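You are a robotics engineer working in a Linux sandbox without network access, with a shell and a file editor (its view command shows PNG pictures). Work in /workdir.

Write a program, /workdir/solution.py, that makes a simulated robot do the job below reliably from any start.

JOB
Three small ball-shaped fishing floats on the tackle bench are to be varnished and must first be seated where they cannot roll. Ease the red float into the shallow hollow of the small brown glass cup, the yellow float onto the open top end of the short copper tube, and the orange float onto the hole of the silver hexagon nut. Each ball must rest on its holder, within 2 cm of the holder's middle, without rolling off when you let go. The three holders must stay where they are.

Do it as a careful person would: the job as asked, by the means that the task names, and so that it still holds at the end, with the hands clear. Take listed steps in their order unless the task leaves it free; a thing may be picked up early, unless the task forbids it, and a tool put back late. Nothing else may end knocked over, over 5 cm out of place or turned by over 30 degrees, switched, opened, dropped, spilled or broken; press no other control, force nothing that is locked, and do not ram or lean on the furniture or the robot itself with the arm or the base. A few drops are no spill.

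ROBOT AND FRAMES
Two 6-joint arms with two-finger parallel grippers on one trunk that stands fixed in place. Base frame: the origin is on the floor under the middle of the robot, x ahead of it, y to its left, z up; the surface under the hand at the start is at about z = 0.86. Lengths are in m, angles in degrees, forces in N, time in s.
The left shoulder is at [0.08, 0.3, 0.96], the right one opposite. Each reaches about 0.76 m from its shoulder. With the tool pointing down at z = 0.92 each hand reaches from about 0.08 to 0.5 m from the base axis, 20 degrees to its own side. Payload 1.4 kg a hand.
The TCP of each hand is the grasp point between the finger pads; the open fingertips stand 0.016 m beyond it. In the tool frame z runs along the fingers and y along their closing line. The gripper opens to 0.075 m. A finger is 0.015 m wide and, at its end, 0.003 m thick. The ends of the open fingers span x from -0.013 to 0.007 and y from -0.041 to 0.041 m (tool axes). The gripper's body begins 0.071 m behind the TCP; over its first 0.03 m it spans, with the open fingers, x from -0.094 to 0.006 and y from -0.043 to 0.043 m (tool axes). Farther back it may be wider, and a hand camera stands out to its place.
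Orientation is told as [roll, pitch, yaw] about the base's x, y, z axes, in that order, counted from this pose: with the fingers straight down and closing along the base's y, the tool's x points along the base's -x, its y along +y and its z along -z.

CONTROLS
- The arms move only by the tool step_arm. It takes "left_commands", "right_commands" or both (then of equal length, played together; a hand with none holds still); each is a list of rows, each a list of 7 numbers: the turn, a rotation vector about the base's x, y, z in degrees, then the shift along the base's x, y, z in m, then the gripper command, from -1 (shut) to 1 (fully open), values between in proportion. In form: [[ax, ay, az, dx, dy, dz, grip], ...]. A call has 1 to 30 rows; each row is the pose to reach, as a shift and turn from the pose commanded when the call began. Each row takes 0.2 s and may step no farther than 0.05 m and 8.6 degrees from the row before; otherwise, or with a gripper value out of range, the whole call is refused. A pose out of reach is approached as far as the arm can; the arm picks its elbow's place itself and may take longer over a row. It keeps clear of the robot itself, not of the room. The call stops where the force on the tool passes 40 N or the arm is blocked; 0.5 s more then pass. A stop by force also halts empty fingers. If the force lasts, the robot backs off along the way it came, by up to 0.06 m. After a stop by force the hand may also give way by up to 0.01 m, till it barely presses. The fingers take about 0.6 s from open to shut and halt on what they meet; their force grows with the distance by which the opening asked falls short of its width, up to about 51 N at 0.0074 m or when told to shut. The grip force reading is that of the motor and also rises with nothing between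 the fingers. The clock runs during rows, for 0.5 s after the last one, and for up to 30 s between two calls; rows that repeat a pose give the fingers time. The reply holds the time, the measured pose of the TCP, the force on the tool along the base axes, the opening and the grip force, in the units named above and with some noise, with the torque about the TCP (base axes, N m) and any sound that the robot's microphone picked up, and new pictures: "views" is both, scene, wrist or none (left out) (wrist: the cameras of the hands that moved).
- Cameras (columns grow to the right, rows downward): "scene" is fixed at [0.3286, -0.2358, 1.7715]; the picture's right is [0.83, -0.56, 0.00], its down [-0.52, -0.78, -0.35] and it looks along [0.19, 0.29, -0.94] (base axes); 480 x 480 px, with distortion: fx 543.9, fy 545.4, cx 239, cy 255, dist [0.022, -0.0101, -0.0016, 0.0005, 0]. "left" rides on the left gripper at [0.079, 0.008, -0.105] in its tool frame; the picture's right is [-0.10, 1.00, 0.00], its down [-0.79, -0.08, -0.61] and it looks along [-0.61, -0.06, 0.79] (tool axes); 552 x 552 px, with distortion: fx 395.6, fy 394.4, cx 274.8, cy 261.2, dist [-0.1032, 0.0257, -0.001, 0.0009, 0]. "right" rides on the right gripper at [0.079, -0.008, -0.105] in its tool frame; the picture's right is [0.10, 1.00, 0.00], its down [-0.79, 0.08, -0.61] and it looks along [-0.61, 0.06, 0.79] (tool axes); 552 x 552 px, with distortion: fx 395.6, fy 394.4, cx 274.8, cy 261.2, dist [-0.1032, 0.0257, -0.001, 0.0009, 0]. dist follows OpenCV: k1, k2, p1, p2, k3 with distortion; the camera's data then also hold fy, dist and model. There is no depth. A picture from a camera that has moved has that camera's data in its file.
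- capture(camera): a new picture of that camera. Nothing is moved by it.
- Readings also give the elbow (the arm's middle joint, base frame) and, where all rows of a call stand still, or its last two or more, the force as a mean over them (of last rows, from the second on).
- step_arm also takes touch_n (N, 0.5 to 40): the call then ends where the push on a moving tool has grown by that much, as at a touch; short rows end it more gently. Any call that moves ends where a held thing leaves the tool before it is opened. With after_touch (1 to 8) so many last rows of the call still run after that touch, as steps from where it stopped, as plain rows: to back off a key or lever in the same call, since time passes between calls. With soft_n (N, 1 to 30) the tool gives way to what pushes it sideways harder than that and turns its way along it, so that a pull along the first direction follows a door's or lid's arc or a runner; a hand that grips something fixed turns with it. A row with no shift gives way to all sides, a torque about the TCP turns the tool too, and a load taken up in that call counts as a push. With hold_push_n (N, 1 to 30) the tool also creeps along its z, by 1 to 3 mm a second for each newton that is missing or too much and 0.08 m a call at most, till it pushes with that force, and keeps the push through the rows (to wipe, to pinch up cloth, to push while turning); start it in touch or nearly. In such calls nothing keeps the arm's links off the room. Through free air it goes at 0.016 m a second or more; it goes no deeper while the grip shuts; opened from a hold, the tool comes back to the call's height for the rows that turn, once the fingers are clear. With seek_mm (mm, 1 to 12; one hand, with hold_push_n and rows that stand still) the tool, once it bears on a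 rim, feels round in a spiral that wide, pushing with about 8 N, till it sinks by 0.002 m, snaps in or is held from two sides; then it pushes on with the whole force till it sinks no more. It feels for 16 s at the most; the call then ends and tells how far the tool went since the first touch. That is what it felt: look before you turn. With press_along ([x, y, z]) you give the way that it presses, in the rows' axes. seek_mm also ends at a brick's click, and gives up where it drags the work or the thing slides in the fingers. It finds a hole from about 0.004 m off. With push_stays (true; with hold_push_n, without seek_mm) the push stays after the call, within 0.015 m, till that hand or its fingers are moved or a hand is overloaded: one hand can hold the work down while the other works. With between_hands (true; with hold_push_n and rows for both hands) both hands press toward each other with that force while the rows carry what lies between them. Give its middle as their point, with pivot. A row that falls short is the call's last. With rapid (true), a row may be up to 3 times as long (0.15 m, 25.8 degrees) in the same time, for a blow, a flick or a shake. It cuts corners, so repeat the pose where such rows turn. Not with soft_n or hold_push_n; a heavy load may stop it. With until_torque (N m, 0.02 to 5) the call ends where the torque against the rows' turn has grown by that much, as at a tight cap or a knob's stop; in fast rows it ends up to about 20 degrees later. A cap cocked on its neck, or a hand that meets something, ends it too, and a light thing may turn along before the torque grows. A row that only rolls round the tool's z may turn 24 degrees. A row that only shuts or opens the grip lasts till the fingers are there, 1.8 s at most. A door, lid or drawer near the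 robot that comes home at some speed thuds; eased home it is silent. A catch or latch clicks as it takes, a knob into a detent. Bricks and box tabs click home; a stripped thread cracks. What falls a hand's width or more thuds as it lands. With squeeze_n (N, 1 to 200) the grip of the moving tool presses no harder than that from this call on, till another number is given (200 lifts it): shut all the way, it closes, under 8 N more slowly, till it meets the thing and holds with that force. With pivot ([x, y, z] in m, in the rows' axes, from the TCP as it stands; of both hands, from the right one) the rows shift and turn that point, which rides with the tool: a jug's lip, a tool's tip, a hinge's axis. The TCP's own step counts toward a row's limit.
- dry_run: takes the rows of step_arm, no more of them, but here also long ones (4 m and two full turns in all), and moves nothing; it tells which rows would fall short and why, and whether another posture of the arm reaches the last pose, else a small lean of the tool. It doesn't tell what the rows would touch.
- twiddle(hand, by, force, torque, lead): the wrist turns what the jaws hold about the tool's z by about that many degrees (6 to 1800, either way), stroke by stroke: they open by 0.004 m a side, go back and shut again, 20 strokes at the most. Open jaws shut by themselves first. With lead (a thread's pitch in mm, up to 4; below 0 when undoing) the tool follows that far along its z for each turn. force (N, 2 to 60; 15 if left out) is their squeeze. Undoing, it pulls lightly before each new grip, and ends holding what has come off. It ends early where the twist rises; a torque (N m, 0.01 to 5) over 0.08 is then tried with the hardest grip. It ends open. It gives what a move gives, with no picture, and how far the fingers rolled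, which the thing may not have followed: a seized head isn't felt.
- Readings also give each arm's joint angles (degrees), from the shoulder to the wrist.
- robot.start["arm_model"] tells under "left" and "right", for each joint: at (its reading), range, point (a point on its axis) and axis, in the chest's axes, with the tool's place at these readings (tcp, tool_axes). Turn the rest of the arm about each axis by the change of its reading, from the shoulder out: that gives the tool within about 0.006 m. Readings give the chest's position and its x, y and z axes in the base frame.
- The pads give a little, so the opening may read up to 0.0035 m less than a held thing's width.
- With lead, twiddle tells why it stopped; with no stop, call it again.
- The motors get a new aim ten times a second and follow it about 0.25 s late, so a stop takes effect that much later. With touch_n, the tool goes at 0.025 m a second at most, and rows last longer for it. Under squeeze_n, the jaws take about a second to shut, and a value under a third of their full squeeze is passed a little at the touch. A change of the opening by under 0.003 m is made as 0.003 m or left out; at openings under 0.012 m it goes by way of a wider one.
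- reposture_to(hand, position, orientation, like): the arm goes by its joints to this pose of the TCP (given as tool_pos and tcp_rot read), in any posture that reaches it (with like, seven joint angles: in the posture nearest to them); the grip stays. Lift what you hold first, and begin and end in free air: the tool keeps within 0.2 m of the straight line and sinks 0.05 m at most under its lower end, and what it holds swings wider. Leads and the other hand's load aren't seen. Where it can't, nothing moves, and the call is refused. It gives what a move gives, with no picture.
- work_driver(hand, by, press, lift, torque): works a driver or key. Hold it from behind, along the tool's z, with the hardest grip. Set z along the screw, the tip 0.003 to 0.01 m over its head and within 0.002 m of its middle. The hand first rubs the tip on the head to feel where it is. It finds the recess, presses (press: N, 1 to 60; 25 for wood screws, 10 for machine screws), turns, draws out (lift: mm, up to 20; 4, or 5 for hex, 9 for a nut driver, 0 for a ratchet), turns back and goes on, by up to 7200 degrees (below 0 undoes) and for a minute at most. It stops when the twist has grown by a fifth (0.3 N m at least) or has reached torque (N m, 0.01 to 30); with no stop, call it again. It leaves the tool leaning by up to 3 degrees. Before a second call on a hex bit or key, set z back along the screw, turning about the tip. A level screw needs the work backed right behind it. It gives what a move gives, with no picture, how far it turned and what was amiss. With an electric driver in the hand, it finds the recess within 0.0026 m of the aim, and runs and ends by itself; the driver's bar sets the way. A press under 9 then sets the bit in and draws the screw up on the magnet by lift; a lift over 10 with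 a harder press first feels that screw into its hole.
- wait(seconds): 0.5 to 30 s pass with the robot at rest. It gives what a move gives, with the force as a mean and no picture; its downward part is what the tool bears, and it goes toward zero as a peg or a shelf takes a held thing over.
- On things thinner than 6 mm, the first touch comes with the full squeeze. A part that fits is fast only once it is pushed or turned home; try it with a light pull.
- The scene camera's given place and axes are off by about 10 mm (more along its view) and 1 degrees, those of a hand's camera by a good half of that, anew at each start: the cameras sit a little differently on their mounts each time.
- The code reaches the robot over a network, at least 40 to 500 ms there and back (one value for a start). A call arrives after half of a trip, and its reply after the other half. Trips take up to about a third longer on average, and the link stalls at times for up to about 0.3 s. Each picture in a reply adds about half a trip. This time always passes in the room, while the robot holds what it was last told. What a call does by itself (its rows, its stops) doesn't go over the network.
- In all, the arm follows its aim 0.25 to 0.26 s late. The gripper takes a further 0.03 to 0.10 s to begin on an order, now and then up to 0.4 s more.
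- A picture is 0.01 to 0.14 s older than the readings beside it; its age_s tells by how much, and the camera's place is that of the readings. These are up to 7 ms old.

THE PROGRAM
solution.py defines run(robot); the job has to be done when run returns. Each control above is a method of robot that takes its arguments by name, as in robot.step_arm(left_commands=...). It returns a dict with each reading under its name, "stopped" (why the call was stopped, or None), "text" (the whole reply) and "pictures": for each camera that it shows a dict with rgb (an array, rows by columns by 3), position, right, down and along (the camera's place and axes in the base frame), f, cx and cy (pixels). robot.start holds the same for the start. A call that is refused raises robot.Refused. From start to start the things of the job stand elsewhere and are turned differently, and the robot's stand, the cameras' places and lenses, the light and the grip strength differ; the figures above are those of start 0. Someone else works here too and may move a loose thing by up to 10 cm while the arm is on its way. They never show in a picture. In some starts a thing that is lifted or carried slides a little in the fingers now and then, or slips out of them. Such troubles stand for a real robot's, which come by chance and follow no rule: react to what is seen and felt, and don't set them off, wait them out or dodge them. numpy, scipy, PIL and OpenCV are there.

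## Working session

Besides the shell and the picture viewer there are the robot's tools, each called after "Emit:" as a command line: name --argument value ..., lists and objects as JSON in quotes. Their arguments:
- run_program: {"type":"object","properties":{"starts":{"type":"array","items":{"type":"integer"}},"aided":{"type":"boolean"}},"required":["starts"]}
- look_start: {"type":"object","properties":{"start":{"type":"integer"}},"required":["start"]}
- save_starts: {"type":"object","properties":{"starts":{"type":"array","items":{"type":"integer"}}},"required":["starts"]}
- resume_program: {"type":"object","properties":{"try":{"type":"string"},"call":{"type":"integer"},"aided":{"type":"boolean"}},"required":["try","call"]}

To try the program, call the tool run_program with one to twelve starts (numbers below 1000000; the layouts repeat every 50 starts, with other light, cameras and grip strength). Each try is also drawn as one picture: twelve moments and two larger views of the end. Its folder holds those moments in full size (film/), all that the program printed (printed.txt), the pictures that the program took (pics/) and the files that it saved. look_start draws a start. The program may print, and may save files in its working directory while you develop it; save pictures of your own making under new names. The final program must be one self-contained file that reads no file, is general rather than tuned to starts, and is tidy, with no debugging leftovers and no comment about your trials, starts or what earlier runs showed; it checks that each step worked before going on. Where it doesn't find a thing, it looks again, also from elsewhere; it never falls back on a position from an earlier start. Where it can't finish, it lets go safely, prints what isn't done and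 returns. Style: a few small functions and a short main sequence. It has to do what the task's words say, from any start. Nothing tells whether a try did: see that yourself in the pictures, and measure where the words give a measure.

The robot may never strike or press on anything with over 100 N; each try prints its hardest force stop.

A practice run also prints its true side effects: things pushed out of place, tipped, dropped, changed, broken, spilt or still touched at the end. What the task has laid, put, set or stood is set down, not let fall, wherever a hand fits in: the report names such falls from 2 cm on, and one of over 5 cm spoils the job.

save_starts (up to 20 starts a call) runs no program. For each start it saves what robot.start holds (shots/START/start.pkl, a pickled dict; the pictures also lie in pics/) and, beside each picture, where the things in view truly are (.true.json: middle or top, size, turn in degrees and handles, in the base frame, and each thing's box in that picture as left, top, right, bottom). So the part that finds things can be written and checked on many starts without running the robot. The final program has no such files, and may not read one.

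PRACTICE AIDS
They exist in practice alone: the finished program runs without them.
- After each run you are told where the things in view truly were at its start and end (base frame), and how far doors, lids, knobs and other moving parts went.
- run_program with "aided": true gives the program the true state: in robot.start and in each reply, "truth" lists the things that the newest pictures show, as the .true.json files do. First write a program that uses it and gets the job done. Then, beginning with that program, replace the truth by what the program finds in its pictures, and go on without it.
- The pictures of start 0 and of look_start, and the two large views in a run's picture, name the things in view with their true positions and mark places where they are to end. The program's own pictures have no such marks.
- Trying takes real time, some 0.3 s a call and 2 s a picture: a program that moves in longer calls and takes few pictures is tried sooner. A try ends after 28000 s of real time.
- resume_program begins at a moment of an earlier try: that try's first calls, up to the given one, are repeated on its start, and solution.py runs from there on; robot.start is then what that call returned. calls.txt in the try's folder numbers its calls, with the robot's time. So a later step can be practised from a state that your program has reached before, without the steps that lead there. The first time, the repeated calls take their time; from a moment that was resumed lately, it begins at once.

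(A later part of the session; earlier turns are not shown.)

View /workdir/runs/023_start37/film.png

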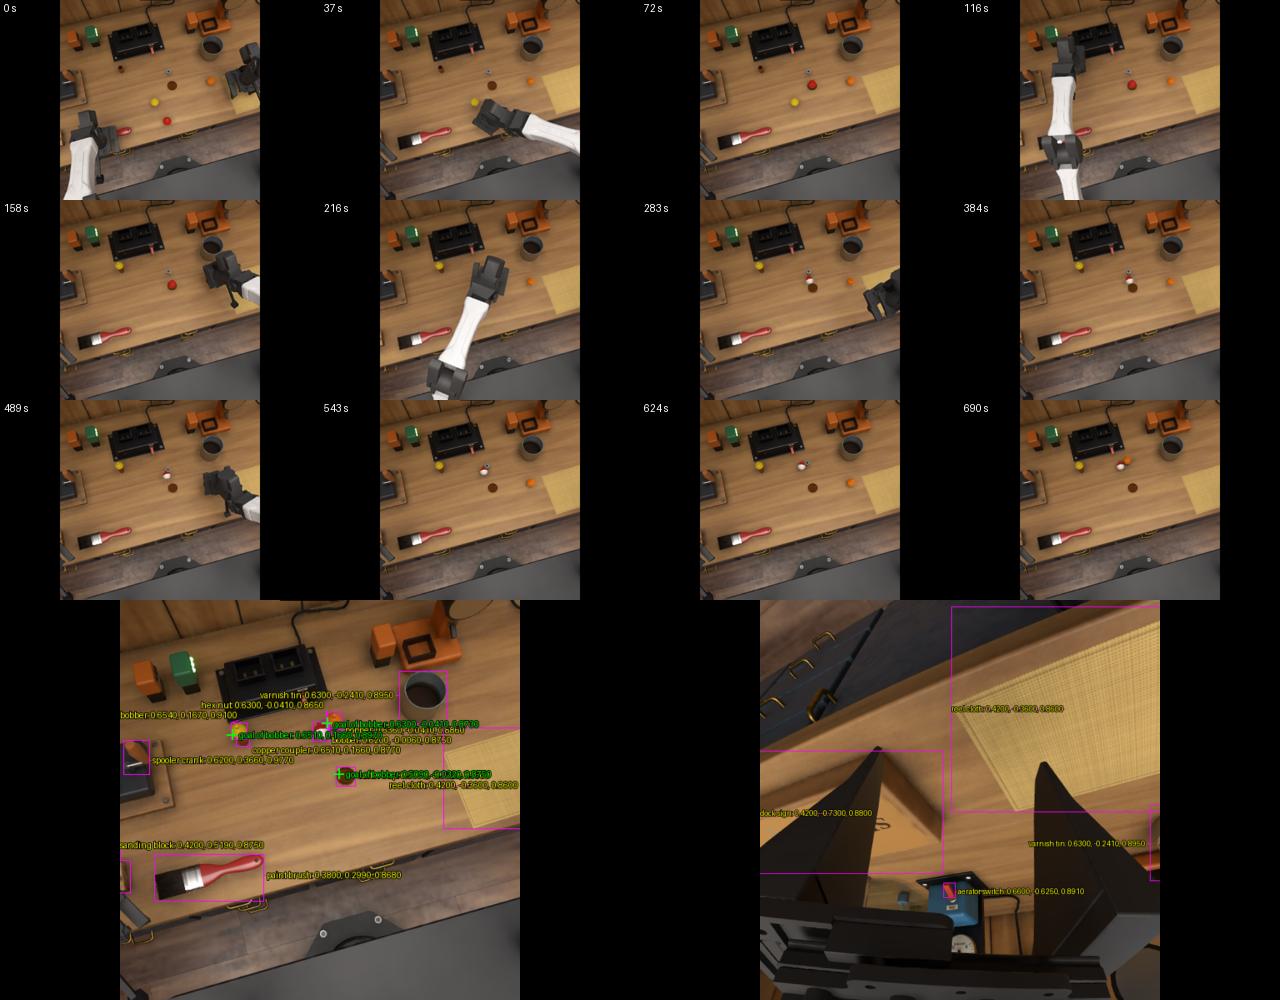

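```bash
cd /workdir && md5sum solution.py dev/main.py && cat dev/main.py
```

```text
46ac8635b792e66b40b43a02fa57c261  solution.py
46ac8635b792e66b40b43a02fa57c261  dev/main.py
"""Seats the red, yellow and orange floats on the glass cup, the copper tube and the hexagon nut.

The scene camera tells roughly where things stand. The hand camera then guides each grasp and each
seating by fitting the things' outlines, so the arm's own errors drop out. After every attempt the
scene camera shows what is seated and what is left to do.
"""
import cv2
import numpy as np
from scipy.optimize import linear_sum_assignment
from scipy.spatial.transform import Rotation

HOLDER = {"red": "cup", "yellow": "tube", "orange": "nut"}
ATTEMPTS = 6

UP = np.array([0.0, 0.0, 1.0])
FLAT = np.array([1.0, 1.0, 0.0])
BENCH_Z = 0.86
# Height of a float's middle and of a holder's top above its foot, and the things' radii.
HEIGHT = {"float": 0.016, "cup": 0.012, "tube": 0.034, "nut": 0.010}
RADIUS = {"float": 0.017, "cup": 0.020, "tube": 0.012, "nut": 0.012}

SHOULDER = {"left": np.array([0.06, 0.3, 0.96]), "right": np.array([0.06, -0.3, 0.96])}
FINGERS_DOWN = np.diag([-1.0, 1.0, -1.0])
FULL_OPENING = 0.075
SQUEEZE = 12
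# In the tool frame: where a float is grasped, an open fingertip, and balls (x, y, z, radius) that
# cover the hand camera, its line of sight, the float, the fingers and the gripper's body.
GRASP = np.array([0.0, 0.0, 0.008])
FINGERTIP = np.array([0.006, 0.0395, 0.016])
HAND = np.array([[0.085, 0, -0.113, 0.015], [0.04, 0, -0.11, 0.012], [0.051, 0, -0.065, 0.004],
                 [0.028, 0, -0.032, 0.004], [0, 0, 0.008, 0.012]]
                + [[x, side * y, z, r] for side in (1, -1)
                   for x, y, z, r in ((0, 0.03, 0.008, 0.007), (0, 0.037, -0.03, 0.012), (0, 0.048, -0.075, 0.012),
                                      (-0.035, 0.048, -0.07, 0.012), (0, 0.08, -0.11, 0.012))])

# Ranges of log brightness, log red/green and log green/blue, each counted from the bench's own.
COLOURS = {
    "red": [(-2.2, 0.3), (0.6, 2.0), (-0.5, 0.3)],
    "yellow": [(-1.8, 0.6), (-0.3, 0.14), (0.45, 2.0)],
    "orange": [(-1.8, 0.4), (0.2, 0.62), (0.55, 2.0)],
    "pale": [(-1.0, 1.2), (-0.45, 0.02), (-0.8, -0.1)],
    "brown": [(-1.5, -0.3), (0.1, 0.55), (0.08, 0.7)],
    "dim": [(-1.5, -0.15), (-0.12, 0.55), (-0.35, 0.7)],
    "copper": [(-1.3, 0.1), (0.17, 0.62), (0.0, 0.8)],
    "bore": [(-2.5, -1.0), (-0.2, 0.7), (-0.6, 0.5)],
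    "bare": [(-0.7, 0.6), (-0.22, 0.16), (-0.17, 0.4)],
}
# How much each colour speaks for or against a thing.
TINTS = {
    "red": {"red": 1, "pale": 0.7, "yellow": -1, "orange": -1},
    "yellow": {"yellow": 1, "pale": 0.7, "red": -1, "orange": -1},
    "orange": {"orange": 1, "pale": 0.7, "red": -1, "yellow": -1},
    "cup": {"brown": 0.5, "dim": 0.5},
    "tube": {"copper": 1, "bore": 0.7},
    "nut": {"pale": 1},
}


class Setback(Exception):
    """A step did not work; the attempt is given up and the bench looked at anew."""


class Unseen(Setback):
    """A thing is not where it was looked for."""


def unit(v):
    return v / np.linalg.norm(v)


def apart(a, b):
    """Distance as seen from above."""
    return np.linalg.norm((a - b)[..., :2], axis=-1)


def kind(name):
    return "float" if name in HOLDER else name


def label(name):
    return f"the {name} float" if name in HOLDER else f"the {name}"


# ---------------------------------------------------------------- seeing

def lathe(parts, sides=24, tilt=0, turn=0):
    """Corner points of convex turned parts, each given as rings (radius, height) in mm."""
    a = np.arange(sides) * 2 * np.pi / sides
    pose = Rotation.from_euler("yz", (tilt, turn), degrees=True)
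    return [pose.apply(np.vstack([np.c_[r * np.cos(a), r * np.sin(a), np.full(sides, z)] for r, z in rings])) / 1000
            for rings in parts]


def make_models():
    """For each kind of thing, a few rough models and the exact ones in every way it can stand."""
    body = [(8, -16.1), (14.7, -9.7), (17.45, 0), (14.6, 10.3), (4.1, 17.5)]
    parts = [body, [(17.45, 0)], [(4.1, 17.5), (4.1, 23.7)]]
    floats = [lathe(parts), lathe(parts, tilt=180)] + [lathe(parts, tilt=90, turn=t) for t in range(0, 360, 15)]
    ball = lathe([[(16.8 * np.cos(a), 16.8 * np.sin(a)) for a in np.linspace(-1.5, 1.5, 13)]])
    cup = [lathe([[(19.1, -11.5), (20.7, 0)]])]
    cups = [lathe([[(19.4, -11.8), (21, 0)], [(21, 0)]], sides=12, turn=t) for t in range(0, 30, 5)]
    tube = [lathe([[(11.6, -34), (11.6, 0)], [(8.6, 0)]])]
    nuts = [lathe([[(12.1, -10), (12.1, 0)], [(5.7, 0)]], sides=6, turn=t) for t in range(0, 60, 5)]
    return {"float": ([ball, floats[0]], floats), "cup": (cup, cups), "tube": (tube, tube), "nut": (nuts[::4], nuts)}


MODELS = make_models()


def stem(model):
    """The way that a float's stem points."""
    return unit(model[-1].mean(0))


def sample(image, pixels):
    flat = np.float32(pixels).reshape(-1, pixels.shape[-2], 2)
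    return cv2.remap(image, flat, None, cv2.INTER_LINEAR).reshape(pixels.shape[:-1] + (-1,))


def edge_field(rgb):
    """Colour edges as vectors at twice their angle, evened out so that faint ones count too."""
    r, g, b = cv2.GaussianBlur(np.float32(rgb), (0, 0), 1.0).transpose(2, 0, 1)
    gy, gx = np.gradient(np.dstack([(r + g + b) / 3, r - 1.3 * g, g - 1.45 * b]), axis=(0, 1))
    energy = (gx * gx + gy * gy).sum(2)
    level = cv2.GaussianBlur(energy, (0, 0), 2.5) + 3 * np.median(energy) + 1e-3
    return np.dstack([(gx * gx - gy * gy).sum(2), 2 * (gx * gy).sum(2)]) / level[..., None]


def along_outline(corners, spans, count):
    """Evenly spaced points on a chain of straight sides, and the side that each lies on."""
    lengths = np.linalg.norm(spans, axis=1)
    ends = np.cumsum(lengths)
    at = (np.arange(count) + 0.5) / count * ends[-1]
    k = np.searchsorted(ends, at)
    return corners[k] + spans[k] * (1 - (ends[k] - at) / lengths[k])[:, None], spans[k]


def find_fingertips(grey):
    """Pixels of the two tips of the dark, open fingers."""
    finger, behind = np.percentile(grey[400:440], 18), np.percentile(grey[100:330], 60)
    dark = cv2.morphologyEx(np.uint8(grey < 0.6 * finger + 0.4 * behind), cv2.MORPH_OPEN, np.ones((3, 3)))
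    labels = cv2.connectedComponents(dark)[1]
    rows, columns = np.nonzero(np.isin(labels, labels[400][dark[400] > 0]))
    tips = []
    for side in (abs(columns - 165) < 75, abs(columns - 385) < 75):
        if not side.any():
            return None
        top = rows[side].min()
        tips.append([columns[side & (rows <= top + 4)].mean(), top])
    return np.array(tips)


class View:
    """A picture with its camera, in which things are found by their outline and colour."""

    def __init__(self, picture):
        self.eye = np.array(picture["position"], float)
        self.axes = np.array([picture["right"], picture["down"], picture["along"]])
        self.lens = np.array([[picture["f"], 0, picture["cx"]], [0, picture["fy"], picture["cy"]], [0, 0, 1]])
        self.distortion = np.array(picture["dist"], float)
        self.edges = edge_field(picture["rgb"])
        r, g, b = np.log(cv2.GaussianBlur(np.float32(picture["rgb"]), (0, 0), 0.7) + 12).transpose(2, 0, 1)
        self.tones = np.dstack([(r + g + b) / 3, r - g, g - b])
        self.tones -= self.bench_tone()
        self.fields = {}

    def project(self, points):
        local = (np.reshape(points, (-1, 3)) - self.eye) @ self.axes.T
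        local[:, 2] = np.maximum(local[:, 2], 0.7 * np.hypot(local[:, 0], local[:, 1]) + 1e-6)
        pixels = cv2.projectPoints(local, np.zeros(3), np.zeros(3), self.lens, self.distortion)[0]
        return pixels.reshape(np.shape(points)[:-1] + (2,))

    def rays(self, pixels):
        flat = cv2.undistortPoints(np.float64(pixels).reshape(-1, 1, 2), self.lens, self.distortion)[:, 0]
        return (np.c_[flat, np.ones(len(flat))] @ self.axes).reshape(np.shape(pixels)[:-1] + (3,))

    def depth(self, spot):
        return max((spot - self.eye) @ self.axes[2], 0.08)

    def at_height(self, spot, z):
        """The point at height z on the line of sight to spot."""
        ray = spot - self.eye
        return self.eye + ray * (z - self.eye[2]) / np.minimum(ray[..., 2:], -1e-6)

    def bench_tone(self):
        rows, columns = np.mgrid[4:self.tones.shape[0]:8, 4:self.tones.shape[1]:8].reshape(2, -1)
        x, y, _ = self.at_height(self.eye + self.rays(np.c_[columns, rows]), BENCH_Z).T
        tones = self.tones[rows, columns]
        wood = (tones[:, 0] > 3.9) & (tones[:, 1] + tones[:, 2] > 0.3) & (x > 0.36) & (x < 0.8) & (abs(y) < 0.35)
        return np.median(tones[wood] if wood.sum() > 50 else tones, axis=0)

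    def match(self, colour, tones):
        low, high = np.float32(COLOURS[colour]).T
        return np.clip(np.minimum(tones - low, high - tones).min(-1) / 0.12 + 0.5, 0, 1)

    def shows(self, colour, points):
        """How well the colour is seen at each of the points, from 0 to 1."""
        pixels = self.project(points)
        inside = ((pixels > 0) & (pixels < self.tones.shape[1::-1])).all(-1)
        return self.match(colour, sample(self.tones, pixels)) * inside

    def field(self, name):
        if name not in self.fields:
            tint = sum(weight * self.match(colour, self.tones) for colour, weight in TINTS[name].items())
            self.fields[name] = np.float32(np.dstack([self.edges, np.minimum(tint, 1)]))
        return self.fields[name]

    def stencil(self, model, spot, count=72):
        """Pixels and weights that ask for edges on the outline, and for the colour inside but not outside."""
        hulls = [cv2.convexHull(np.float32(self.project(spot + part)))[:, 0] for part in model]
        sides = [np.roll(hull, -1, 0) - hull for hull in hulls]
        outline, direction = along_outline(np.vstack(hulls), np.vstack(sides), count)
        rim = along_outline(hulls[0], sides[0], 12)[0]
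        pixels = np.vstack([outline] + [rim.mean(0) + size * (rim - rim.mean(0)) for size in (0.45, 0.8, 1.35)])
        angle = 2 * np.arctan2(direction[:, 1], direction[:, 0])
        weights = np.zeros((len(pixels), 3), np.float32)
        weights[:count, :2] = -np.c_[np.cos(angle), np.sin(angle)] / count
        weights[count:, 2] = np.repeat([0.5, 0.5, -1], 12) / 12
        return pixels, weights.ravel()

    def search(self, name, models, spot, reach, step, scales, guess=0, doubt=np.inf):
        """Best (score, place, model) within reach pixels of spot; places far from guess count less."""
        grid = np.arange(-reach, reach + step / 2, step)
        shifts = np.float32(np.dstack(np.meshgrid(grid, grid)).reshape(-1, 2))
        anchor = self.project(spot)
        rays = self.rays(anchor + shifts) * self.depth(spot)
        best = (-np.inf,)
        for model in models:
            pixels, weights = self.stencil(model, spot)
            for scale in scales:
                found = sample(self.field(name), np.float32(anchor + scale * (pixels - anchor)) + shifts[:, None])
                places = self.eye + rays / scale
                scores = found.reshape(len(shifts), -1) @ weights - 0.3 * ((places - guess) ** 2).sum(1) / doubt ** 2
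                if scores.max() > best[0]:
                    best = scores.max(), places[scores.argmax()], model
        return best

    def painted_like(self, models, spot):
        """That one of a float's models which has the painted half on the side where it is seen."""
        ball = MODELS["float"][0][0][0]
        facing = ball[ball @ unit(self.eye - spot) > 0.005]
        paint = np.clip(sample(self.tones, self.project(spot + facing))[:, 1:].sum(1) - 0.05, -0.25, 0.25)
        return max(models, key=lambda model: paint @ np.tanh(facing @ stem(model) / 0.002))

    def locate(self, name, guess, doubt, model=None):
        """Score, place and model of a thing within about doubt of guess; its distance comes from its size."""
        angle = min(doubt / self.depth(guess), 0.28)
        scales = np.exp(np.linspace(-angle, angle, 2 * int(angle / 0.025) + 3))
        rough, exact = MODELS[kind(name)] if model is None else ([model], [model])
        _, spot, _ = self.search(name, rough, guess, self.lens[0, 0] * angle, 1.5, scales, guess, doubt)
        if name in HOLDER:
            exact = [self.painted_like(exact, spot)]
        _, spot, model = self.search(name, exact, spot, 5, 1, np.linspace(0.92, 1.08, 9), guess, doubt)
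        return self.search(name, [model], spot, 1.5, 0.3, np.linspace(0.976, 1.024, 13), guess, doubt)

    def levelling(self, name, spot, model):
        """The turn of the camera that makes a thing look as level as it stands."""
        ahead = unit((spot - self.eye) * FLAT)
        turn = np.eye(3)
        for axis in (np.cross(UP, ahead), ahead):
            turns = Rotation.from_rotvec(np.outer(np.arange(-7.5, 8, 1.5), axis), degrees=True)
            scores = np.array([self.search(name, [[part @ turn @ tilt for part in model]], spot, 4, 0.8,
                                           np.linspace(0.92, 1.08, 13))[0] for tilt in turns.as_matrix()])
            turn = turn @ turns.mean(np.exp((scores - scores.max()) / 0.025)).as_matrix()
        return turn

    def on_bare_wood(self, spot):
        """What a match gains by standing free on the bench."""
        return 0.8 * self.shows("bare", spot + lathe([[(33, 0)]])[0]).mean()

    def sweep(self, name, scales):
        """(score, place) of whatever on the bench looks like the thing."""
        model = MODELS[kind(name)][0][:1]
        hits = []
        for x, y in np.mgrid[0.3:0.82:0.05, -0.5:0.52:0.05].reshape(2, -1).T:
            tile = np.array([x, y, BENCH_Z + HEIGHT[kind(name)]])
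            reach = self.lens[0, 0] * 0.028 / self.depth(tile)
            if (abs(self.project(tile) - self.lens[:2, 2]) > self.lens[:2, 2] + reach).any():
                continue
            score, spot, _ = self.search(name, model, tile, reach, min(reach / 16, 2), scales)
            if score > 0.6:
                score, spot, _ = self.search(name, model, spot, 1.5, 0.5, (0.95, 1, 1.05))
                hits.append((score + self.on_bare_wood(spot), spot))
        return hits


# ---------------------------------------------------------------- moving

def tool_axes(heading, lean):
    """The tool's axes with the fingers leaning from straight down toward the heading (degrees)."""
    return Rotation.from_euler("yz", (-lean, heading), degrees=True).as_matrix() @ FINGERS_DOWN


def slope(axes):
    """The way in: forward and down, along which no joint has to turn back."""
    return unit(0.9 * unit(axes[:, 2] * FLAT) - UP)


class Arm:
    """One arm with its gripper and hand camera."""

    def __init__(self, robot, hand):
        self.robot, self.hand = robot, hand
        self.side = np.sign(SHOULDER[hand][1])
        self.opening = FULL_OPENING
        self.parked = False
        # The float in the fingers: its colour; its middle, upright and model in the tool frame; its origin.
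        self.colour, self.hold, self.up, self.model, self.origin = None, GRASP, None, None, None
< truncated lines 312-481 >
...on the other."""
        holder = HOLDER[colour]
        if place is None and colour in self.seated:
            if holder_place is None or apart(holder_place, self.places[holder]) > 0.02:
                return
        self.seated.discard(colour)
        self.places.pop(colour, None)
        if place is not None:
            self.places[colour] = place
            self.rough.discard(colour)
            if holder in self.places:
                top = self.places[holder]
                on_top = apart(view.at_height(place, top[2] + HEIGHT["float"]), top) < 0.013
                if on_top and view.shows("bore", top[None])[0] < 0.5:
                    self.seated.add(colour)
                    return
        if holder_place is not None:
            self.places[holder] = holder_place
            self.rough.discard(holder)

    def map_clutter(self, view):
        """Marks what is not bare wood, but for the job's things and the floor; what is bulky may be tall."""
        grid = np.moveaxis(np.mgrid[0.33:0.8:0.01, -0.5:0.5:0.01, BENCH_Z + 0.008:BENCH_Z + 0.009][..., 0], 0, -1)
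        covered = view.shows("bare", grid) < 0.2
        covered[:np.argmax(covered[:, 30:70].mean(1) < 0.3) + 2] = False
        for place in self.places.values():
            covered &= apart(grid, view.at_height(place, BENCH_Z + 0.008)) > 0.032
        solid = cv2.morphologyEx(np.uint8(covered), cv2.MORPH_CLOSE, np.ones((3, 3)))
        bulky = cv2.dilate(cv2.erode(solid, np.ones((8, 8))), np.ones((13, 13)))
        self.clutter = np.dstack([grid[..., :2], 0.004 + 0.016 * bulky, BENCH_Z + 0.02 + 0.15 * bulky])[covered]

    def register(self, name, spot):
        """A close sighting mends a roughly known place, tells that a thing was moved, or measures the shift."""
        if name in self.rough:
            self.places[name] = self.places[name] + (spot - self.where(name)) * FLAT
        elif self.registered and apart(spot, self.where(name)) > 0.03:
            self.registered = False
            raise Setback(f"{label(name)} is not where it was")
        else:
            self.shift, self.registered = spot - self.places[name], True

    def refute(self, name):
        self.refuted.append((name, self.places.pop(name)))
        self.registered = False

    def obstacles(self, *spared):
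        """Upright cylinders (x, y, radius, top) for everything but the spared things."""
        rows = list(self.clutter)
        for name in self.places.keys() - set(spared):
            place = self.seat(name) if name in self.seated else self.places[name]
            rows.append([*place[:2], RADIUS[kind(name)], place[2] + (0.022 if name in HOLDER else 0)])
        return np.array(rows + [[0, 0, 0, BENCH_Z]])

    def ceiling(self):
        """The height at which the hand passes over all small things."""
        return self.obstacles()[len(self.clutter):, 3].max(initial=BENCH_Z + 0.034) + self.shift[2] + 0.055


def glimpses(view, name):
    """(score, place) of the likeliest matches for a thing in a hand camera's view from afar."""
    z = BENCH_Z + HEIGHT[kind(name)]
    for _, spot in sorted(view.sweep(name, np.linspace(0.85, 1.15, 7)), key=lambda hit: -hit[0])[:3]:
        score, spot, _ = view.locate(name, view.at_height(spot, z), 0.045)
        if score > 1.3 and abs(spot[2] - z) < 0.045:
            yield score + view.on_bare_wood(spot), spot * FLAT + z * UP


def search_with_hands(arms, bench, name):
    """Looks over the bench with the hand cameras for a thing that the scene camera does not show."""
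    hits = []
    for arm in arms:
        for heading in (-45, -20, 10):
            axes = tool_axes(heading * arm.side, 32)
            arm.move(SHOULDER[arm.hand] + 0.29 * unit(axes[:, 2] * FLAT) + 0.13 * UP, axes, 0.04, views="wrist")
            hits += [(score, spot - bench.shift * FLAT) for score, spot in glimpses(arm.look(), name)]
        arm.park()
    ruled_out = [*bench.places.values(), *(place for other, place in bench.refuted if other == name)]
    hits = [hit for hit in hits if all(apart(hit[1], place) > 0.03 for place in ruled_out)]
    if not hits:
        raise Setback(f"{label(name)} is nowhere to be seen")
    bench.places[name] = max(hits, key=lambda hit: hit[0])[1]
    bench.rough.add(name)


# ---------------------------------------------------------------- planning

def stretch(hand, tcp, axes):
    """Distance from shoulder to wrist; the arm is straight at 0.516 m."""
    wrist = tcp + axes @ [-0.0436, 0, -0.1665] - SHOULDER[hand]
    out = unit(wrist * FLAT)
    return np.linalg.norm(wrist - 0.074 * unit(out * (axes[:, 2] @ out) + UP * axes[2, 2]) - 0.02 * out)


def under_camera(height, axes):
    """The gap from the hand camera down to the bench with the TCP that high above it."""
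    return height + axes[2] @ HAND[0, :3] - HAND[0, 3]


def clearance(tcp, axes, obstacles):
    """The least gap from the hand to the obstacles on the way in."""
    points = np.vstack([tcp + HAND[:, :3] @ axes.T - gap * slope(axes) for gap in (0, 0.02, 0.04, 0.07, 0.1)])
    aside = apart(points[:, None], obstacles[:, :3]) - obstacles[:, 2]
    above = points[:, None, 2] - obstacles[:, 3]
    gaps = np.hypot(np.maximum(aside, 0), np.maximum(above, 0)) + np.minimum(np.maximum(aside, above), 0)
    return (gaps.min(1) - np.tile(HAND[:, 3], 5)).min()


def postures(arm, bench, place, obstacles, tried):
    """(cost, lean, tool axes) of the ways in which the arm can hold a float at that place."""
    out = place + bench.shift - SHOULDER[arm.hand]
    distances = apart(obstacles[:, :3], place)
    near = obstacles[distances < distances.min() + 0.25]
    ways = []
    for lean in range(24, 65, 2):
        for swing in range(-50, 51, 10):
            axes = tool_axes(np.degrees(np.arctan2(out[1], out[0])) + swing, lean)
            tcp = place - axes @ GRASP
            reach = stretch(arm.hand, tcp + bench.shift, axes @ arm.skew.T)
            below = under_camera(tcp[2] - BENCH_Z, axes)
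            if reach < 0.535 and below > -0.001:
                gap = min(clearance(tcp, axes, near), below + 0.005)
                cost = ((max(0, 0.02 - gap) / 0.006) ** 2 + (max(0, reach - 0.49) / 0.012) ** 2 + (swing / 30) ** 2
                        + ((lean - 34) / 15) ** 2 + 3 * sum(other[:, 2] @ axes[:, 2] > 0.985 for other in tried))
                ways.append((cost, lean, axes))
    return ways


def best_transfer(arms, bench, colour, start, goal, tried):
    """The cheapest (cost, arm, axes to pick, axes to put down).

    A float that lies on its side is gripped along or across its stem; equal leans keep any float level.
    """
    best = (np.inf, None, None, None)
    for arm in arms:
        puts = postures(arm, bench, goal, bench.obstacles(colour, HOLDER[colour]), tried)
        picks = postures(arm, bench, start, bench.obstacles(colour), tried) if puts else []
        for pick_cost, pick_lean, pick in picks:
            pick_cost += 40 * ((bench.stems[colour] @ pick[:, 1]) * np.cross(bench.stems[colour], pick[:, 1])[2]) ** 2
            for put_cost, put_lean, put in puts:
                cost = pick_cost + put_cost + ((pick_lean - put_lean) / 3) ** 2
                if cost < best[0]:
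                    best = cost, arm, pick, put
    return best


def free_place(bench):
    """The place in the middle of the bench, where both arms reach, that is farthest from other things."""
    places = np.mgrid[0.43:0.5:0.02, -0.1:0.11:0.02, BENCH_Z + HEIGHT["float"]:BENCH_Z + 0.02].reshape(3, -1).T
    return places[apart(places[:, None], bench.obstacles()[:, :3]).min(1).argmax()]


def plan(arms, bench, colour, tried):
    """(arm, axes to pick, axes to put down, stopover); a stopover hands the float over to the other arm."""
    start, goal = bench.places[colour], bench.seat(colour)
    cost, *direct = best_transfer(arms, bench, colour, start, goal, tried)
    if cost > 30:
        stopover = free_place(bench)
        relay_cost, *relay = best_transfer(arms, bench, colour, start, stopover, tried)
        if relay_cost + best_transfer(arms, bench, colour, stopover, goal, tried)[0] + 20 < cost:
            return *relay, stopover
    if cost == np.inf:
        raise Setback(f"{label(colour)} or its holder is out of reach")
    return *direct, None


# ---------------------------------------------------------------- steps

def stand_off(arm, bench, spot, axes):
    """Brings the hand behind and above spot, from where its camera sees it."""
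    back = 0.06 + 0.002 * (np.degrees(np.arccos(-axes[2, 2])) - 30)
    tcp = spot - axes @ arm.hold - back * unit(axes[:, 2] * FLAT) + 0.08 * UP
    tcp[2] = max(tcp[2], bench.ceiling())
    arm.move(tcp, axes, 0.025 if arm.colour else 0.04, views="wrist")


def sight(arm, bench, name):
    """Finds a thing with the hand camera near where the scene camera showed it."""
    try:
        spot, model = arm.see(name, bench.where(name), 0.055, 1.2)
    except Unseen:
        bench.refute(name)
        raise
    bench.register(name, spot)
    return spot, model


def veered(way, spot, hand):
    """The way in, made slant enough for the arm's first joint to take up its play."""
    aside = unit(np.cross(UP, spot - SHOULDER[hand]))
    return way + aside * np.copysign(max(0, 0.16 - abs(way @ aside)), way @ aside)


def advance(arm, name, spot, back, axes):
    """One step of the way in, ending back short of the thing; the tool leans further if its reach asks for it."""
    for _ in range(10):
        tcp, leant = spot - arm.aim(axes), axes @ Rotation.from_euler("y", -1, degrees=True).as_matrix()
        height = tcp[2] - spot[2] + HEIGHT[kind(name)]
        if stretch(arm.hand, tcp, axes @ arm.skew.T) > 0.51 and under_camera(height, leant) > 0.001:
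            axes = leant
    step = min(0.005 + 0.55 * np.linalg.norm(back), 0.015)
    arm.move(spot - arm.aim(axes) - back, axes, step, views="wrist")


def close_in(arm, name, spot, axes, known=None):
    """Steps down the slope to a thing, aiming anew by the hand camera after each step."""
    way = veered(slope(axes), spot, arm.hand) if arm.colour else slope(axes)
    for gap, doubt in ((0.085, 0.03), (0.042, 0.018)):
        advance(arm, name, spot, gap * way, axes)
        spot, _ = arm.see(name, spot, doubt, 1.0, known)
        axes = arm.axes
    for gap, least in ((0.019, 0.7), (0.007, 0), (0, 0), (0, 0)):
        advance(arm, name, spot, gap * way, arm.axes)
        spot = arm.follow(name, spot, least, known)
        missing = spot - arm.aim(arm.axes) - arm.tcp
        if np.linalg.norm(missing - gap * way) > 0.016:
            break
        if gap == 0 and missing[2] > -0.0025 and apart(missing, 0) < 0.0045:
            break
    if np.linalg.norm(missing) > 0.008:
        raise Setback(f"the {arm.hand} hand did not get to {label(name)}")
    return spot


def pick_up(arm, bench, colour, spot, model, axes):
    """Grasps the float and lifts it."""
    arm.opening = 0.058
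    spot = close_in(arm, colour, spot, axes, model)
    _, spot, _ = arm.find(colour, spot, 0.012, 0.8, model)
    if np.linalg.norm(spot - arm.tcp - arm.aim(arm.axes)) > 0.011:
        raise Setback(f"{label(colour)} is not between the fingers")
    bench.register(colour, spot)
    arm.set_fingers(0)
    if not 0.024 < arm.width < 0.038:
        raise Setback(f"the fingers have no square grip on {label(colour)}")
    arm.colour, arm.origin = colour, (spot, arm.axes)
    arm.hold, arm.up = (spot - arm.tcp) @ arm.axes * [1, 0, 1], UP @ arm.axes
    arm.model = [part @ arm.axes for part in model]
    arm.rise(bench.ceiling())


def let_go(arm):
    arm.colour, arm.hold = None, GRASP
    arm.set_fingers(max(arm.width + 0.022, 0.052))


def seat_float(arm, bench, axes):
    """Carries the float to its holder, eases its foot onto the holder's middle and lets go."""
    colour, holder = arm.colour, HOLDER[arm.colour]
    stand_off(arm, bench, bench.seat(colour) + bench.shift, axes)
    spot, _ = sight(arm, bench, holder)
    close_in(arm, holder, spot, axes)
    let_go(arm)
    bench.places[colour] = bench.seat(colour)
    bench.seated.add(colour)


def set_down(arm, bench, spot, axes):
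    """Stands the float on the bare bench."""
    arm.rise(bench.ceiling())
    stand_off(arm, bench, spot, axes)
    for gap in (0.085, 0.04, 0.015, 0.005, 0):
        arm.move(spot - arm.axes @ arm.hold - gap * slope(axes), step=0.012)
    let_go(arm)


def clear_away(arm, bench):
    """Opens the hand and takes it up, back the way it came and aside."""
    if arm.opening < 0.04:
        let_go(arm)
    if not arm.parked:
        arm.rise(bench.ceiling())
        if arm.tcp[0] > 0.52:
            arm.move(arm.tcp - (arm.tcp[0] - 0.47) * unit(arm.axes[:, 2] * FLAT) + 0.015 * UP)
        arm.park()


def worked(step, *arguments):
    """Runs a step and tells whether it went through."""
    try:
        step(*arguments)
        return True
    except Setback as setback:
        print(f"Setback: {setback}")
        return False


def withdraw(arm, bench):
    """Puts back what the hand still holds and clears it away."""
    for _ in range(2):
        if arm.colour:
            worked(set_down, arm, bench, *arm.origin)
    for _ in range(3):
        if worked(clear_away, arm, bench):
            break


def wake(arm):
    """Takes the arm out of the scene camera's view; on the way its own camera learns the fingertips."""
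    arm.move(arm.tcp + 0.09 * UP, views="wrist")
    arm.look()
    arm.park(views="wrist")
    arm.look()


def transfer(arms, bench, colour, tried):
    """One attempt to bring a float to its holder; the plan is made again after the first close look."""
    for name in (colour, HOLDER[colour]):
        if name not in bench.places:
            search_with_hands(arms, bench, name)
    for _ in range(2):
        arm, pick, put, stopover = plan(arms, bench, colour, tried)
        withdraw(arms[1 - arms.index(arm)], bench)
        stand_off(arm, bench, bench.where(colour), pick)
        spot, model = sight(arm, bench, colour)
        bench.stems[colour] = stem(model)
    tried.append(pick)
    pick_up(arm, bench, colour, spot, model, pick)
    tried[-1] = put
    if stopover is None:
        seat_float(arm, bench, put)
    else:
        set_down(arm, bench, stopover + bench.shift, put)


def run(robot):
    arms, bench = [Arm(robot, hand) for hand in SHOULDER], Bench(robot)
    for arm in arms:
        worked(wake, arm)
    attempts, tried = dict.fromkeys(HOLDER, 0), {colour: [] for colour in HOLDER}
    while True:
        bench.survey()
        colour = next((c for c in HOLDER if c not in bench.seated and attempts[c] < ATTEMPTS), None)
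        if colour is None:
            break
        attempts[colour] += 1
        worked(transfer, arms, bench, colour, tried[colour])
        for arm in arms:
            withdraw(arm, bench)
    for colour, holder in HOLDER.items():
        print(f"The {colour} float {'rests' if colour in bench.seated else 'is NOT seated'} on the {holder}.")
```

```bash
cd /workdir && cat dev/wrap.py && cat runs/023_start37/printed.txt && ls runs/023_start37 runs/023_start37/pics | head -150
```

```text
# ---- practice-only logging
import pickle, sys
_run = run
_LOG, _OUT = [], []
def _note(*a): _LOG[-1][1].setdefault('notes', []).append(a)
class _Proxy:
    def __init__(s, r): s.r = r; s.Refused = r.Refused; s.start = r.start; s.keep('start', r.start)
    def keep(s, tag, rep):
        d = {k: v for k, v in rep.items() if k not in ('pictures', 'arm_model')}
        d['pictures'] = {c: dict(p, rgb=cv2.imencode('.png', p['rgb'])[1]) for c, p in (rep.get('pictures') or {}).items()}
        _LOG.append((tag, d)); return rep
    def __getattr__(s, n):
        def call(**kw):
            f = sys._getframe(1); names = []; loc = f.f_locals
            while f.f_code.co_name not in ('run',):
                if f.f_code.co_name not in ('worked', 'new', '<genexpr>', 'transfer', 'move'): names.append(f.f_code.co_name)
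                f = f.f_back
            rep = s.keep('/'.join(names[::-1]), getattr(s.r, n)(**kw))
            h = 'left' if 'left_commands' in kw else 'right' if 'right_commands' in kw else None
            _LOG[-1][1]['hand'] = h
            if h:
                a = loc['self']; _LOG[-1][1]['state'] = dict(aim=np.array(loc['tcp']), hold=a.hold.copy(), skew=a.skew.copy(), mount=a.mount.copy(), colour=a.colour)
                _OUT.append('%d %s %s %s miss %s w%.3f F%s %s' % (len(_LOG) - 1, _LOG[-1][0], h[0], rep[h + '_tool_pos'], np.round((rep[h + '_tool_pos'] - loc['tcp']) * 1000, 1), rep[h + '_grip_width'], rep[h + '_wrist_force'], rep['stopped'] or ''))
            return rep
        return call
def _spy(owner, name, show):
    old = getattr(owner, name) if owner else globals()[name]
    def new(*a, **k):
        r = old(*a, **k); t = show(r, *a)
        if t: _OUT.append('    ' + t)
        return r
    if owner: setattr(owner, name, new)
    else: globals()[name] = new
def _ang(R): return '(h%.0f l%.0f)' % (np.degrees(np.arctan2(R[1, 2], R[0, 2])), np.degrees(np.arccos(-R[2, 2]))) if R is not None else ''
def _loc(r, v, n, g, d, *a):
    _note('loc', n, r[0], r[1], v.eye.copy(), v.axes.copy(), np.array(g), d, r[2]); return 'locate %s %.2f moved %s' % (n, r[0], np.round((r[1] - g) * 1000, 1))
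_spy(View, 'locate', _loc)
_spy(Bench, 'survey', lambda r, b: 'survey %s seated %s shift %s clutter %d' % ({n: p.round(3).tolist() for n, p in b.places.items()}, b.seated, b.shift.round(3), len(b.clutter)))
_spy(Arm, 'see', lambda r, a, n, *x: 'skew %s mount %s %s' % (Rotation.from_matrix(a.skew).as_rotvec(degrees=True).round(1), np.round(a.mount * 1000, 1), stem(r[1]).round(2) if n in HOLDER else ''))
_spy(Arm, 'track_float', lambda r, a: 'hold %s' % np.round(a.hold * 1000, 1))
_spy(None, 'best_transfer', lambda r, *a: 'plan %s cost %.1f %s %s %s' % (a[2], r[0], r[1] and r[1].hand, _ang(r[2]), _ang(r[3])))
_print = print
def print(*a):
    _OUT.append('>> ' + ' '.join(map(str, a)))
    if 'rests' not in str(a): _print(*a)
def run(robot):
    try: _run(_Proxy(robot))
    finally:
        pickle.dump(_LOG, open('log.pkl', 'wb')); open('out.txt', 'w').write('\n'.join(_OUT))
Setback: the right hand's camera does not see the nut
Setback: the left hand's camera does not see the red float
Setback: the right hand's camera does not see the red float
Setback: the red float is nowhere to be seen
Setback: the red float is nowhere to be seen
Setback: the red float is nowhere to be seen
Setback: the right hand did not get to the nut
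Setback: the right hand did not get to the nut
Setback: the right hand did not get to the nut
The red float is NOT seated on the cup.
The yellow float rests on the tube.
The orange float rests on the nut.
runs/023_start37:
calls.txt
film
film.png
pics
printed.txt
solution.py

runs/023_start37/pics:
000_left.json
000_left.png
000_right.json
000_right.png
000_scene.json
000_scene.png
001_left.json
001_left.png
002_left.json
002_left.png
003_right.json
003_right.png
005_right.json
005_right.png
006_scene.json
006_scene.png
007_left.json
007_left.png
011_right.json
011_right.png
012_right.json
012_right.png
014_right.json
014_right.png
015_right.json
015_right.png
016_right.json
016_right.png
018_right.json
018_right.png
021_right.json
021_right.png
022_right.json
022_right.png
023_right.json
023_right.png
025_right.json
025_right.png
026_right.json
026_right.png
028_right.json
028_right.png
029_right.json
029_right.png
036_scene.json
036_scene.png
037_left.json
037_left.png
039_left.json
039_left.png
040_left.json
040_left.png
042_left.json
042_left.png
043_left.json
043_left.png
044_left.json
044_left.png
046_left.json
046_left.png
049_left.json
049_left.png
050_left.json
050_left.png
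051_left.json
051_left.png
053_left.json
053_left.png
054_left.json
054_left.png
055_left.json
055_left.png
057_left.json
057_left.png
065_scene.json
065_scene.png
066_right.json
066_right.png
068_right.json
068_right.png
069_right.json
069_right.png
070_right.json
070_right.png
072_right.json
072_right.png
073_right.json
073_right.png
074_right.json
074_right.png
077_right.json
077_right.png
078_right.json
078_right.png
079_right.json
079_right.png
081_right.json
081_right.png
082_right.json
082_right.png
083_right.json
083_right.png
085_right.json
085_right.png
086_right.json
086_right.png
087_right.json
087_right.png
088_right.json
088_right.png
090_right.json
090_right.png
091_right.json
091_right.png
092_right.json
092_right.png
097_scene.json
097_scene.png
098_left.json
098_left.png
099_left.json
099_left.png
101_left.json
101_left.png
102_left.json
102_left.png
108_scene.json
108_scene.png
109_right.json
109_right.png
110_right.json
110_right.png
113_scene.json
113_scene.png
114_left.json
114_left.png
115_left.json
115_left.png
117_left.json
117_left.png
119_right.json
```

```bash
cd /workdir && sed -n 300,490p dev/main.py
```

```text
    """One arm with its gripper and hand camera."""

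    def __init__(self, robot, hand):
        self.robot, self.hand = robot, hand
        self.side = np.sign(SHOULDER[hand][1])
        self.opening = FULL_OPENING
        self.parked = False
        # The float in the fingers: its colour; its middle, upright and model in the tool frame; its origin.
        self.colour, self.hold, self.up, self.model, self.origin = None, GRASP, None, None, None
        # What the pictures tell of the true turn of the tool and the true place of its camera.
        self.skew, self.mount, self.brightest = np.eye(3), np.zeros(3), 0
        self.read(robot.start)
        self.look()

    def read(self, reply):
        self.reply = reply
        self.tcp = np.array(reply[self.hand + "_tool_pos"])
        turn = Rotation.from_euler("xyz", reply[self.hand + "_tcp_rot"], degrees=True).as_matrix()
        self.axes = turn @ FINGERS_DOWN @ self.skew
        self.width = reply[self.hand + "_grip_width"]

    def aim(self, axes):
        """From the TCP to the point that is to meet a thing: the grasp point, or the held float's foot."""
        if not self.colour:
            return axes @ GRASP
        up = axes @ self.up
        return axes @ self.hold - HEIGHT["float"] * up - RADIUS["nut"] * apart(up, UP) * UP

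    def move(self, tcp, axes=None, step=0.03, settle=1, **options):
        """Goes in a straight line by what is still missing, so the joints' sag drops out; checks on a held float."""
        shift = tcp - self.tcp
        turn = np.zeros(3) if axes is None else Rotation.from_matrix(axes @ self.axes.T).as_rotvec(degrees=True)
        count = min(int(max(np.linalg.norm(shift) / step, np.linalg.norm(turn) / 6)) + 1, 30 - settle)
        grip = 2 * self.opening / FULL_OPENING - 1
        rows = [(np.r_[turn, shift] * min(k / count, 1)).tolist() + [grip] for k in range(1, count + settle + 1)]
        self.parked = False
        if self.colour:
            options["views"] = "wrist"
        try:
            self.read(self.robot.step_arm(**{self.hand + "_commands": rows}, **options))
        except self.robot.Refused as refusal:
            raise Setback(f"a move of the {self.hand} arm was refused: {refusal}")
        if self.colour and (self.width < 0.02 or "left the tool" in str(self.reply["stopped"])):
            colour, self.colour, self.hold = self.colour, None, GRASP
            raise Setback(f"{label(colour)} slipped out of the fingers")
        if self.reply["stopped"]:
            raise Setback(f"the {self.hand} arm was {self.reply['stopped']}")
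        if self.colour:
            self.track_float()

    def set_fingers(self, opening):
        self.opening = min(opening, FULL_OPENING)
        self.move(self.tcp, settle=5, squeeze_n=SQUEEZE)

    def rise(self, z):
        """Lifts by the shoulder alone, which neither dips nor drags the hand."""
        for _ in range(2):
            if z > self.tcp[2] + 0.012:
                out = self.tcp - SHOULDER[self.hand]
                angle = (z - self.tcp[2]) / np.linalg.norm(out)
                swing = Rotation.from_rotvec(unit(np.cross(out, UP)) * angle).as_matrix()
                self.move(SHOULDER[self.hand] + swing @ out, swing @ self.axes, 0.02)

    def park(self, **options):
        self.opening = FULL_OPENING
        self.move(SHOULDER[self.hand] + [0.23, self.side * 0.13, 0.03], tool_axes(self.side * 30, 10), 0.045, **options)
        self.parked = True

    def look(self):
        """The hand camera's view that came with the last move."""
        picture = self.reply["pictures"][self.hand]
        view = View(picture)
        turn = self.axes @ self.skew @ self.axes.T
        view.eye, view.axes = self.tcp + turn @ (view.eye - self.tcp), view.axes @ turn.T
        if self.width > FULL_OPENING - 0.002:
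            self.align_camera(view, picture["rgb"])
        view.eye += self.axes @ self.mount
        return view

    def align_camera(self, view, rgb):
        """Works out how the camera sits on its mount from where it sees the open fingertips."""
        self.brightest = np.maximum(self.brightest, cv2.GaussianBlur(np.float32(rgb), (0, 0), 1).mean(2))
        tips = find_fingertips(self.brightest)
        if tips is None:
            return
        a, b = (ray / np.hypot(ray[0], ray[2]) for ray in view.rays(tips) @ self.axes)
        eye = FINGERTIP * [1, 0, 1] - (a + b) * FINGERTIP[1] / max(b[1] - a[1], 0.1)
        mount = eye - (view.eye - self.tcp) @ self.axes
        if abs(unit(b - a)[1]) > 0.997 and np.linalg.norm(mount) < 0.027:
            self.mount = mount

    def find(self, name, guess, doubt, least, known):
        score, spot, model = self.look().locate(name, guess, doubt, known)
        if score < least:
            raise Unseen(f"the {self.hand} hand's camera does not see {label(name)}")
        return score, spot, model

    def see(self, name, guess, doubt, least, known=None):
        """Place and model of a thing near guess; how level it looks corrects the tool's turn."""
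        score, spot, model = self.find(name, guess, doubt, least, known)
        if score < 1.5 or name in HOLDER and stem(model)[2] < 0.9:
            return spot, model
        turn = self.look().levelling(name, spot, model)
        skew = Rotation.from_matrix(self.skew @ self.axes.T @ turn @ self.axes)
        if skew.magnitude() < np.radians(11):
            self.skew, spot = skew.as_matrix(), self.tcp + turn @ (spot - self.tcp)
            self.read(self.reply)
        return self.look().locate(name, spot, 0.015, known)[1:]

    def follow(self, name, spot, least, known):
        """A thing's place from close by; it stays as it was where the held float hides too much."""
        score, seen, _ = self.find(name, spot, 0.011, least, known)
        return spot + (seen - spot) * np.clip((score - 1.0) / 0.5, 0, 0.75)

    def track_float(self):
        """Follows the float's sliding in the fingers; its distance from the camera is trusted less."""
        view, expected = self.look(), self.tcp + self.axes @ self.hold
        score, spot, _ = view.locate(self.colour, expected, 0.028, [part @ self.axes.T for part in self.model])
        if score > 0.8:
            change, sight = spot - expected, unit(spot - view.eye)
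            self.hold = self.hold + (change - 0.6 * sight * (change @ sight)) @ self.axes


# ---------------------------------------------------------------- knowing the bench

def assign(hits):
    """Shares the places out among the things so that they fit best together: {name: place}."""
    sites, table = [], np.zeros((len(hits), len(TINTS)))
    places = {}
    for score, name, place, site in sorted(hits, key=lambda hit: -hit[0]):
        row = next((k for k, other in enumerate(sites) if apart(site, other) < 0.022), len(sites))
        if row == len(sites):
            sites.append(site)
        if (row, name) not in places:
            places[row, name] = place
            table[row, list(TINTS).index(name)] = score
    pairs = zip(*linear_sum_assignment(table, maximize=True))
    return {list(TINTS)[column]: places[row, list(TINTS)[column]] for row, column in pairs if table[row, column] > 0}


class Bench:
    """Where things stand as the scene camera tells it, and the shift from there to the arms' reckoning."""

    def __init__(self, robot):
        self.robot = robot
        self.places = {}
        self.stems = dict.fromkeys(HOLDER, UP)
        self.seated, self.rough = set(), set()
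        self.refuted = []
        self.clutter = np.zeros((0, 4))
        self.shift = np.zeros(3)
        self.registered = False

    def where(self, name):
        return self.places[name] + self.shift

    def seat(self, colour):
        return self.places[HOLDER[colour]] + HEIGHT["float"] * UP

    def merit(self, name, score, place):
        """A hit's score beyond the least, with what is known of that place already."""
        stayed = name in self.places and apart(place, self.places[name]) < 0.02
        refuted = sum(other == name and apart(place, spot) < 0.02 for other, spot in self.refuted)
        return score - (2.1 if name in HOLDER else 1.75) + 0.2 * stayed - 0.4 * refuted - 0.5 * (abs(place[1]) > 0.38)

    def survey(self):
        view = View(self.robot.capture(camera="scene")["pictures"]["scene"])
        hits = []
        for name in TINTS:
            for score, spot in view.sweep(name, (1,)):
                place = view.at_height(spot, BENCH_Z + HEIGHT[kind(name)])
                hits.append((self.merit(name, score, place), name, place, view.at_height(spot, BENCH_Z + 0.02)))
        found = assign([hit for hit in hits if hit[0] > 0])
        for colour, holder in HOLDER.items():
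            self.note(view, colour, found.get(colour), found.get(holder))
        self.map_clutter(view)

    def note(self, view, colour, place, holder_place):
        """Records a float and its holder, and whether the one rests on the other."""
        holder = HOLDER[colour]
        if place is None and colour in self.seated:
            if holder_place is None or apart(holder_place, self.places[holder]) > 0.02:
                return
        self.seated.discard(colour)
        self.places.pop(colour, None)
        if place is not None:
            self.places[colour] = place
            self.rough.discard(colour)
            if holder in self.places:
                top = self.places[holder]
                on_top = apart(view.at_height(place, top[2] + HEIGHT["float"]), top) < 0.013
```

```bash
cd /workdir && cat > dev/sheet.py <<'EOF'
import sys, cv2, numpy as np, glob
run=sys.argv[1]; names=sys.argv[2:]
ims=[]
for n in names:
    im=cv2.imread(f'{run}/pics/{n}.png'); im=cv2.resize(im,(460,460))
    cv2.putText(im,n,(5,20),0,0.6,(0,255,0),2); ims.append(im)
while len(ims)%4: ims.append(np.zeros_like(ims[0]))
cv2.imwrite('dev/v.png',np.vstack([np.hstack(ims[i:i+4]) for i in range(0,len(ims),4)]))
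EOF
python dev/sheet.py runs/023_start37 065_scene 078_right 079_right 081_right 082_right 083_right 085_right 086_right 087_right 088_right 090_right 097_scene; sed -n 60,100p runs/023_start37/calls.txt | cut -c1-220
```

```text
60 174.3 s step_arm
61 177.3 s step_arm
62 179.3 s step_arm
63 183.1 s step_arm
64 185.8 s step_arm
65 188.8 s step_arm
66 191.1 s step_arm
67 193.1 s step_arm
68 195.0 s step_arm
69 198.6 s step_arm
70 200.8 s step_arm
71 203.9 s step_arm
72 204.2 s capture
73 212.2 s step_arm
74 215.6 s step_arm
75 218.7 s step_arm
76 220.8 s step_arm
77 223.1 s step_arm
78 224.3 s step_arm
79 225.8 s step_arm
80 229.0 s step_arm
81 229.4 s capture
82 237.3 s step_arm
83 240.8 s step_arm
84 245.2 s step_arm
85 245.6 s capture
86 252.9 s step_arm
87 260.6 s step_arm
88 266.4 s step_arm
89 270.6 s step_arm
90 274.3 s step_arm
91 282.7 s step_arm
92 288.8 s step_arm
93 293.0 s step_arm
94 293.4 s capture
95 300.1 s step_arm
96 307.5 s step_arm
97 313.1 s step_arm
98 317.3 s step_arm
99 321.0 s step_arm
100 329.1 s step_arm
```

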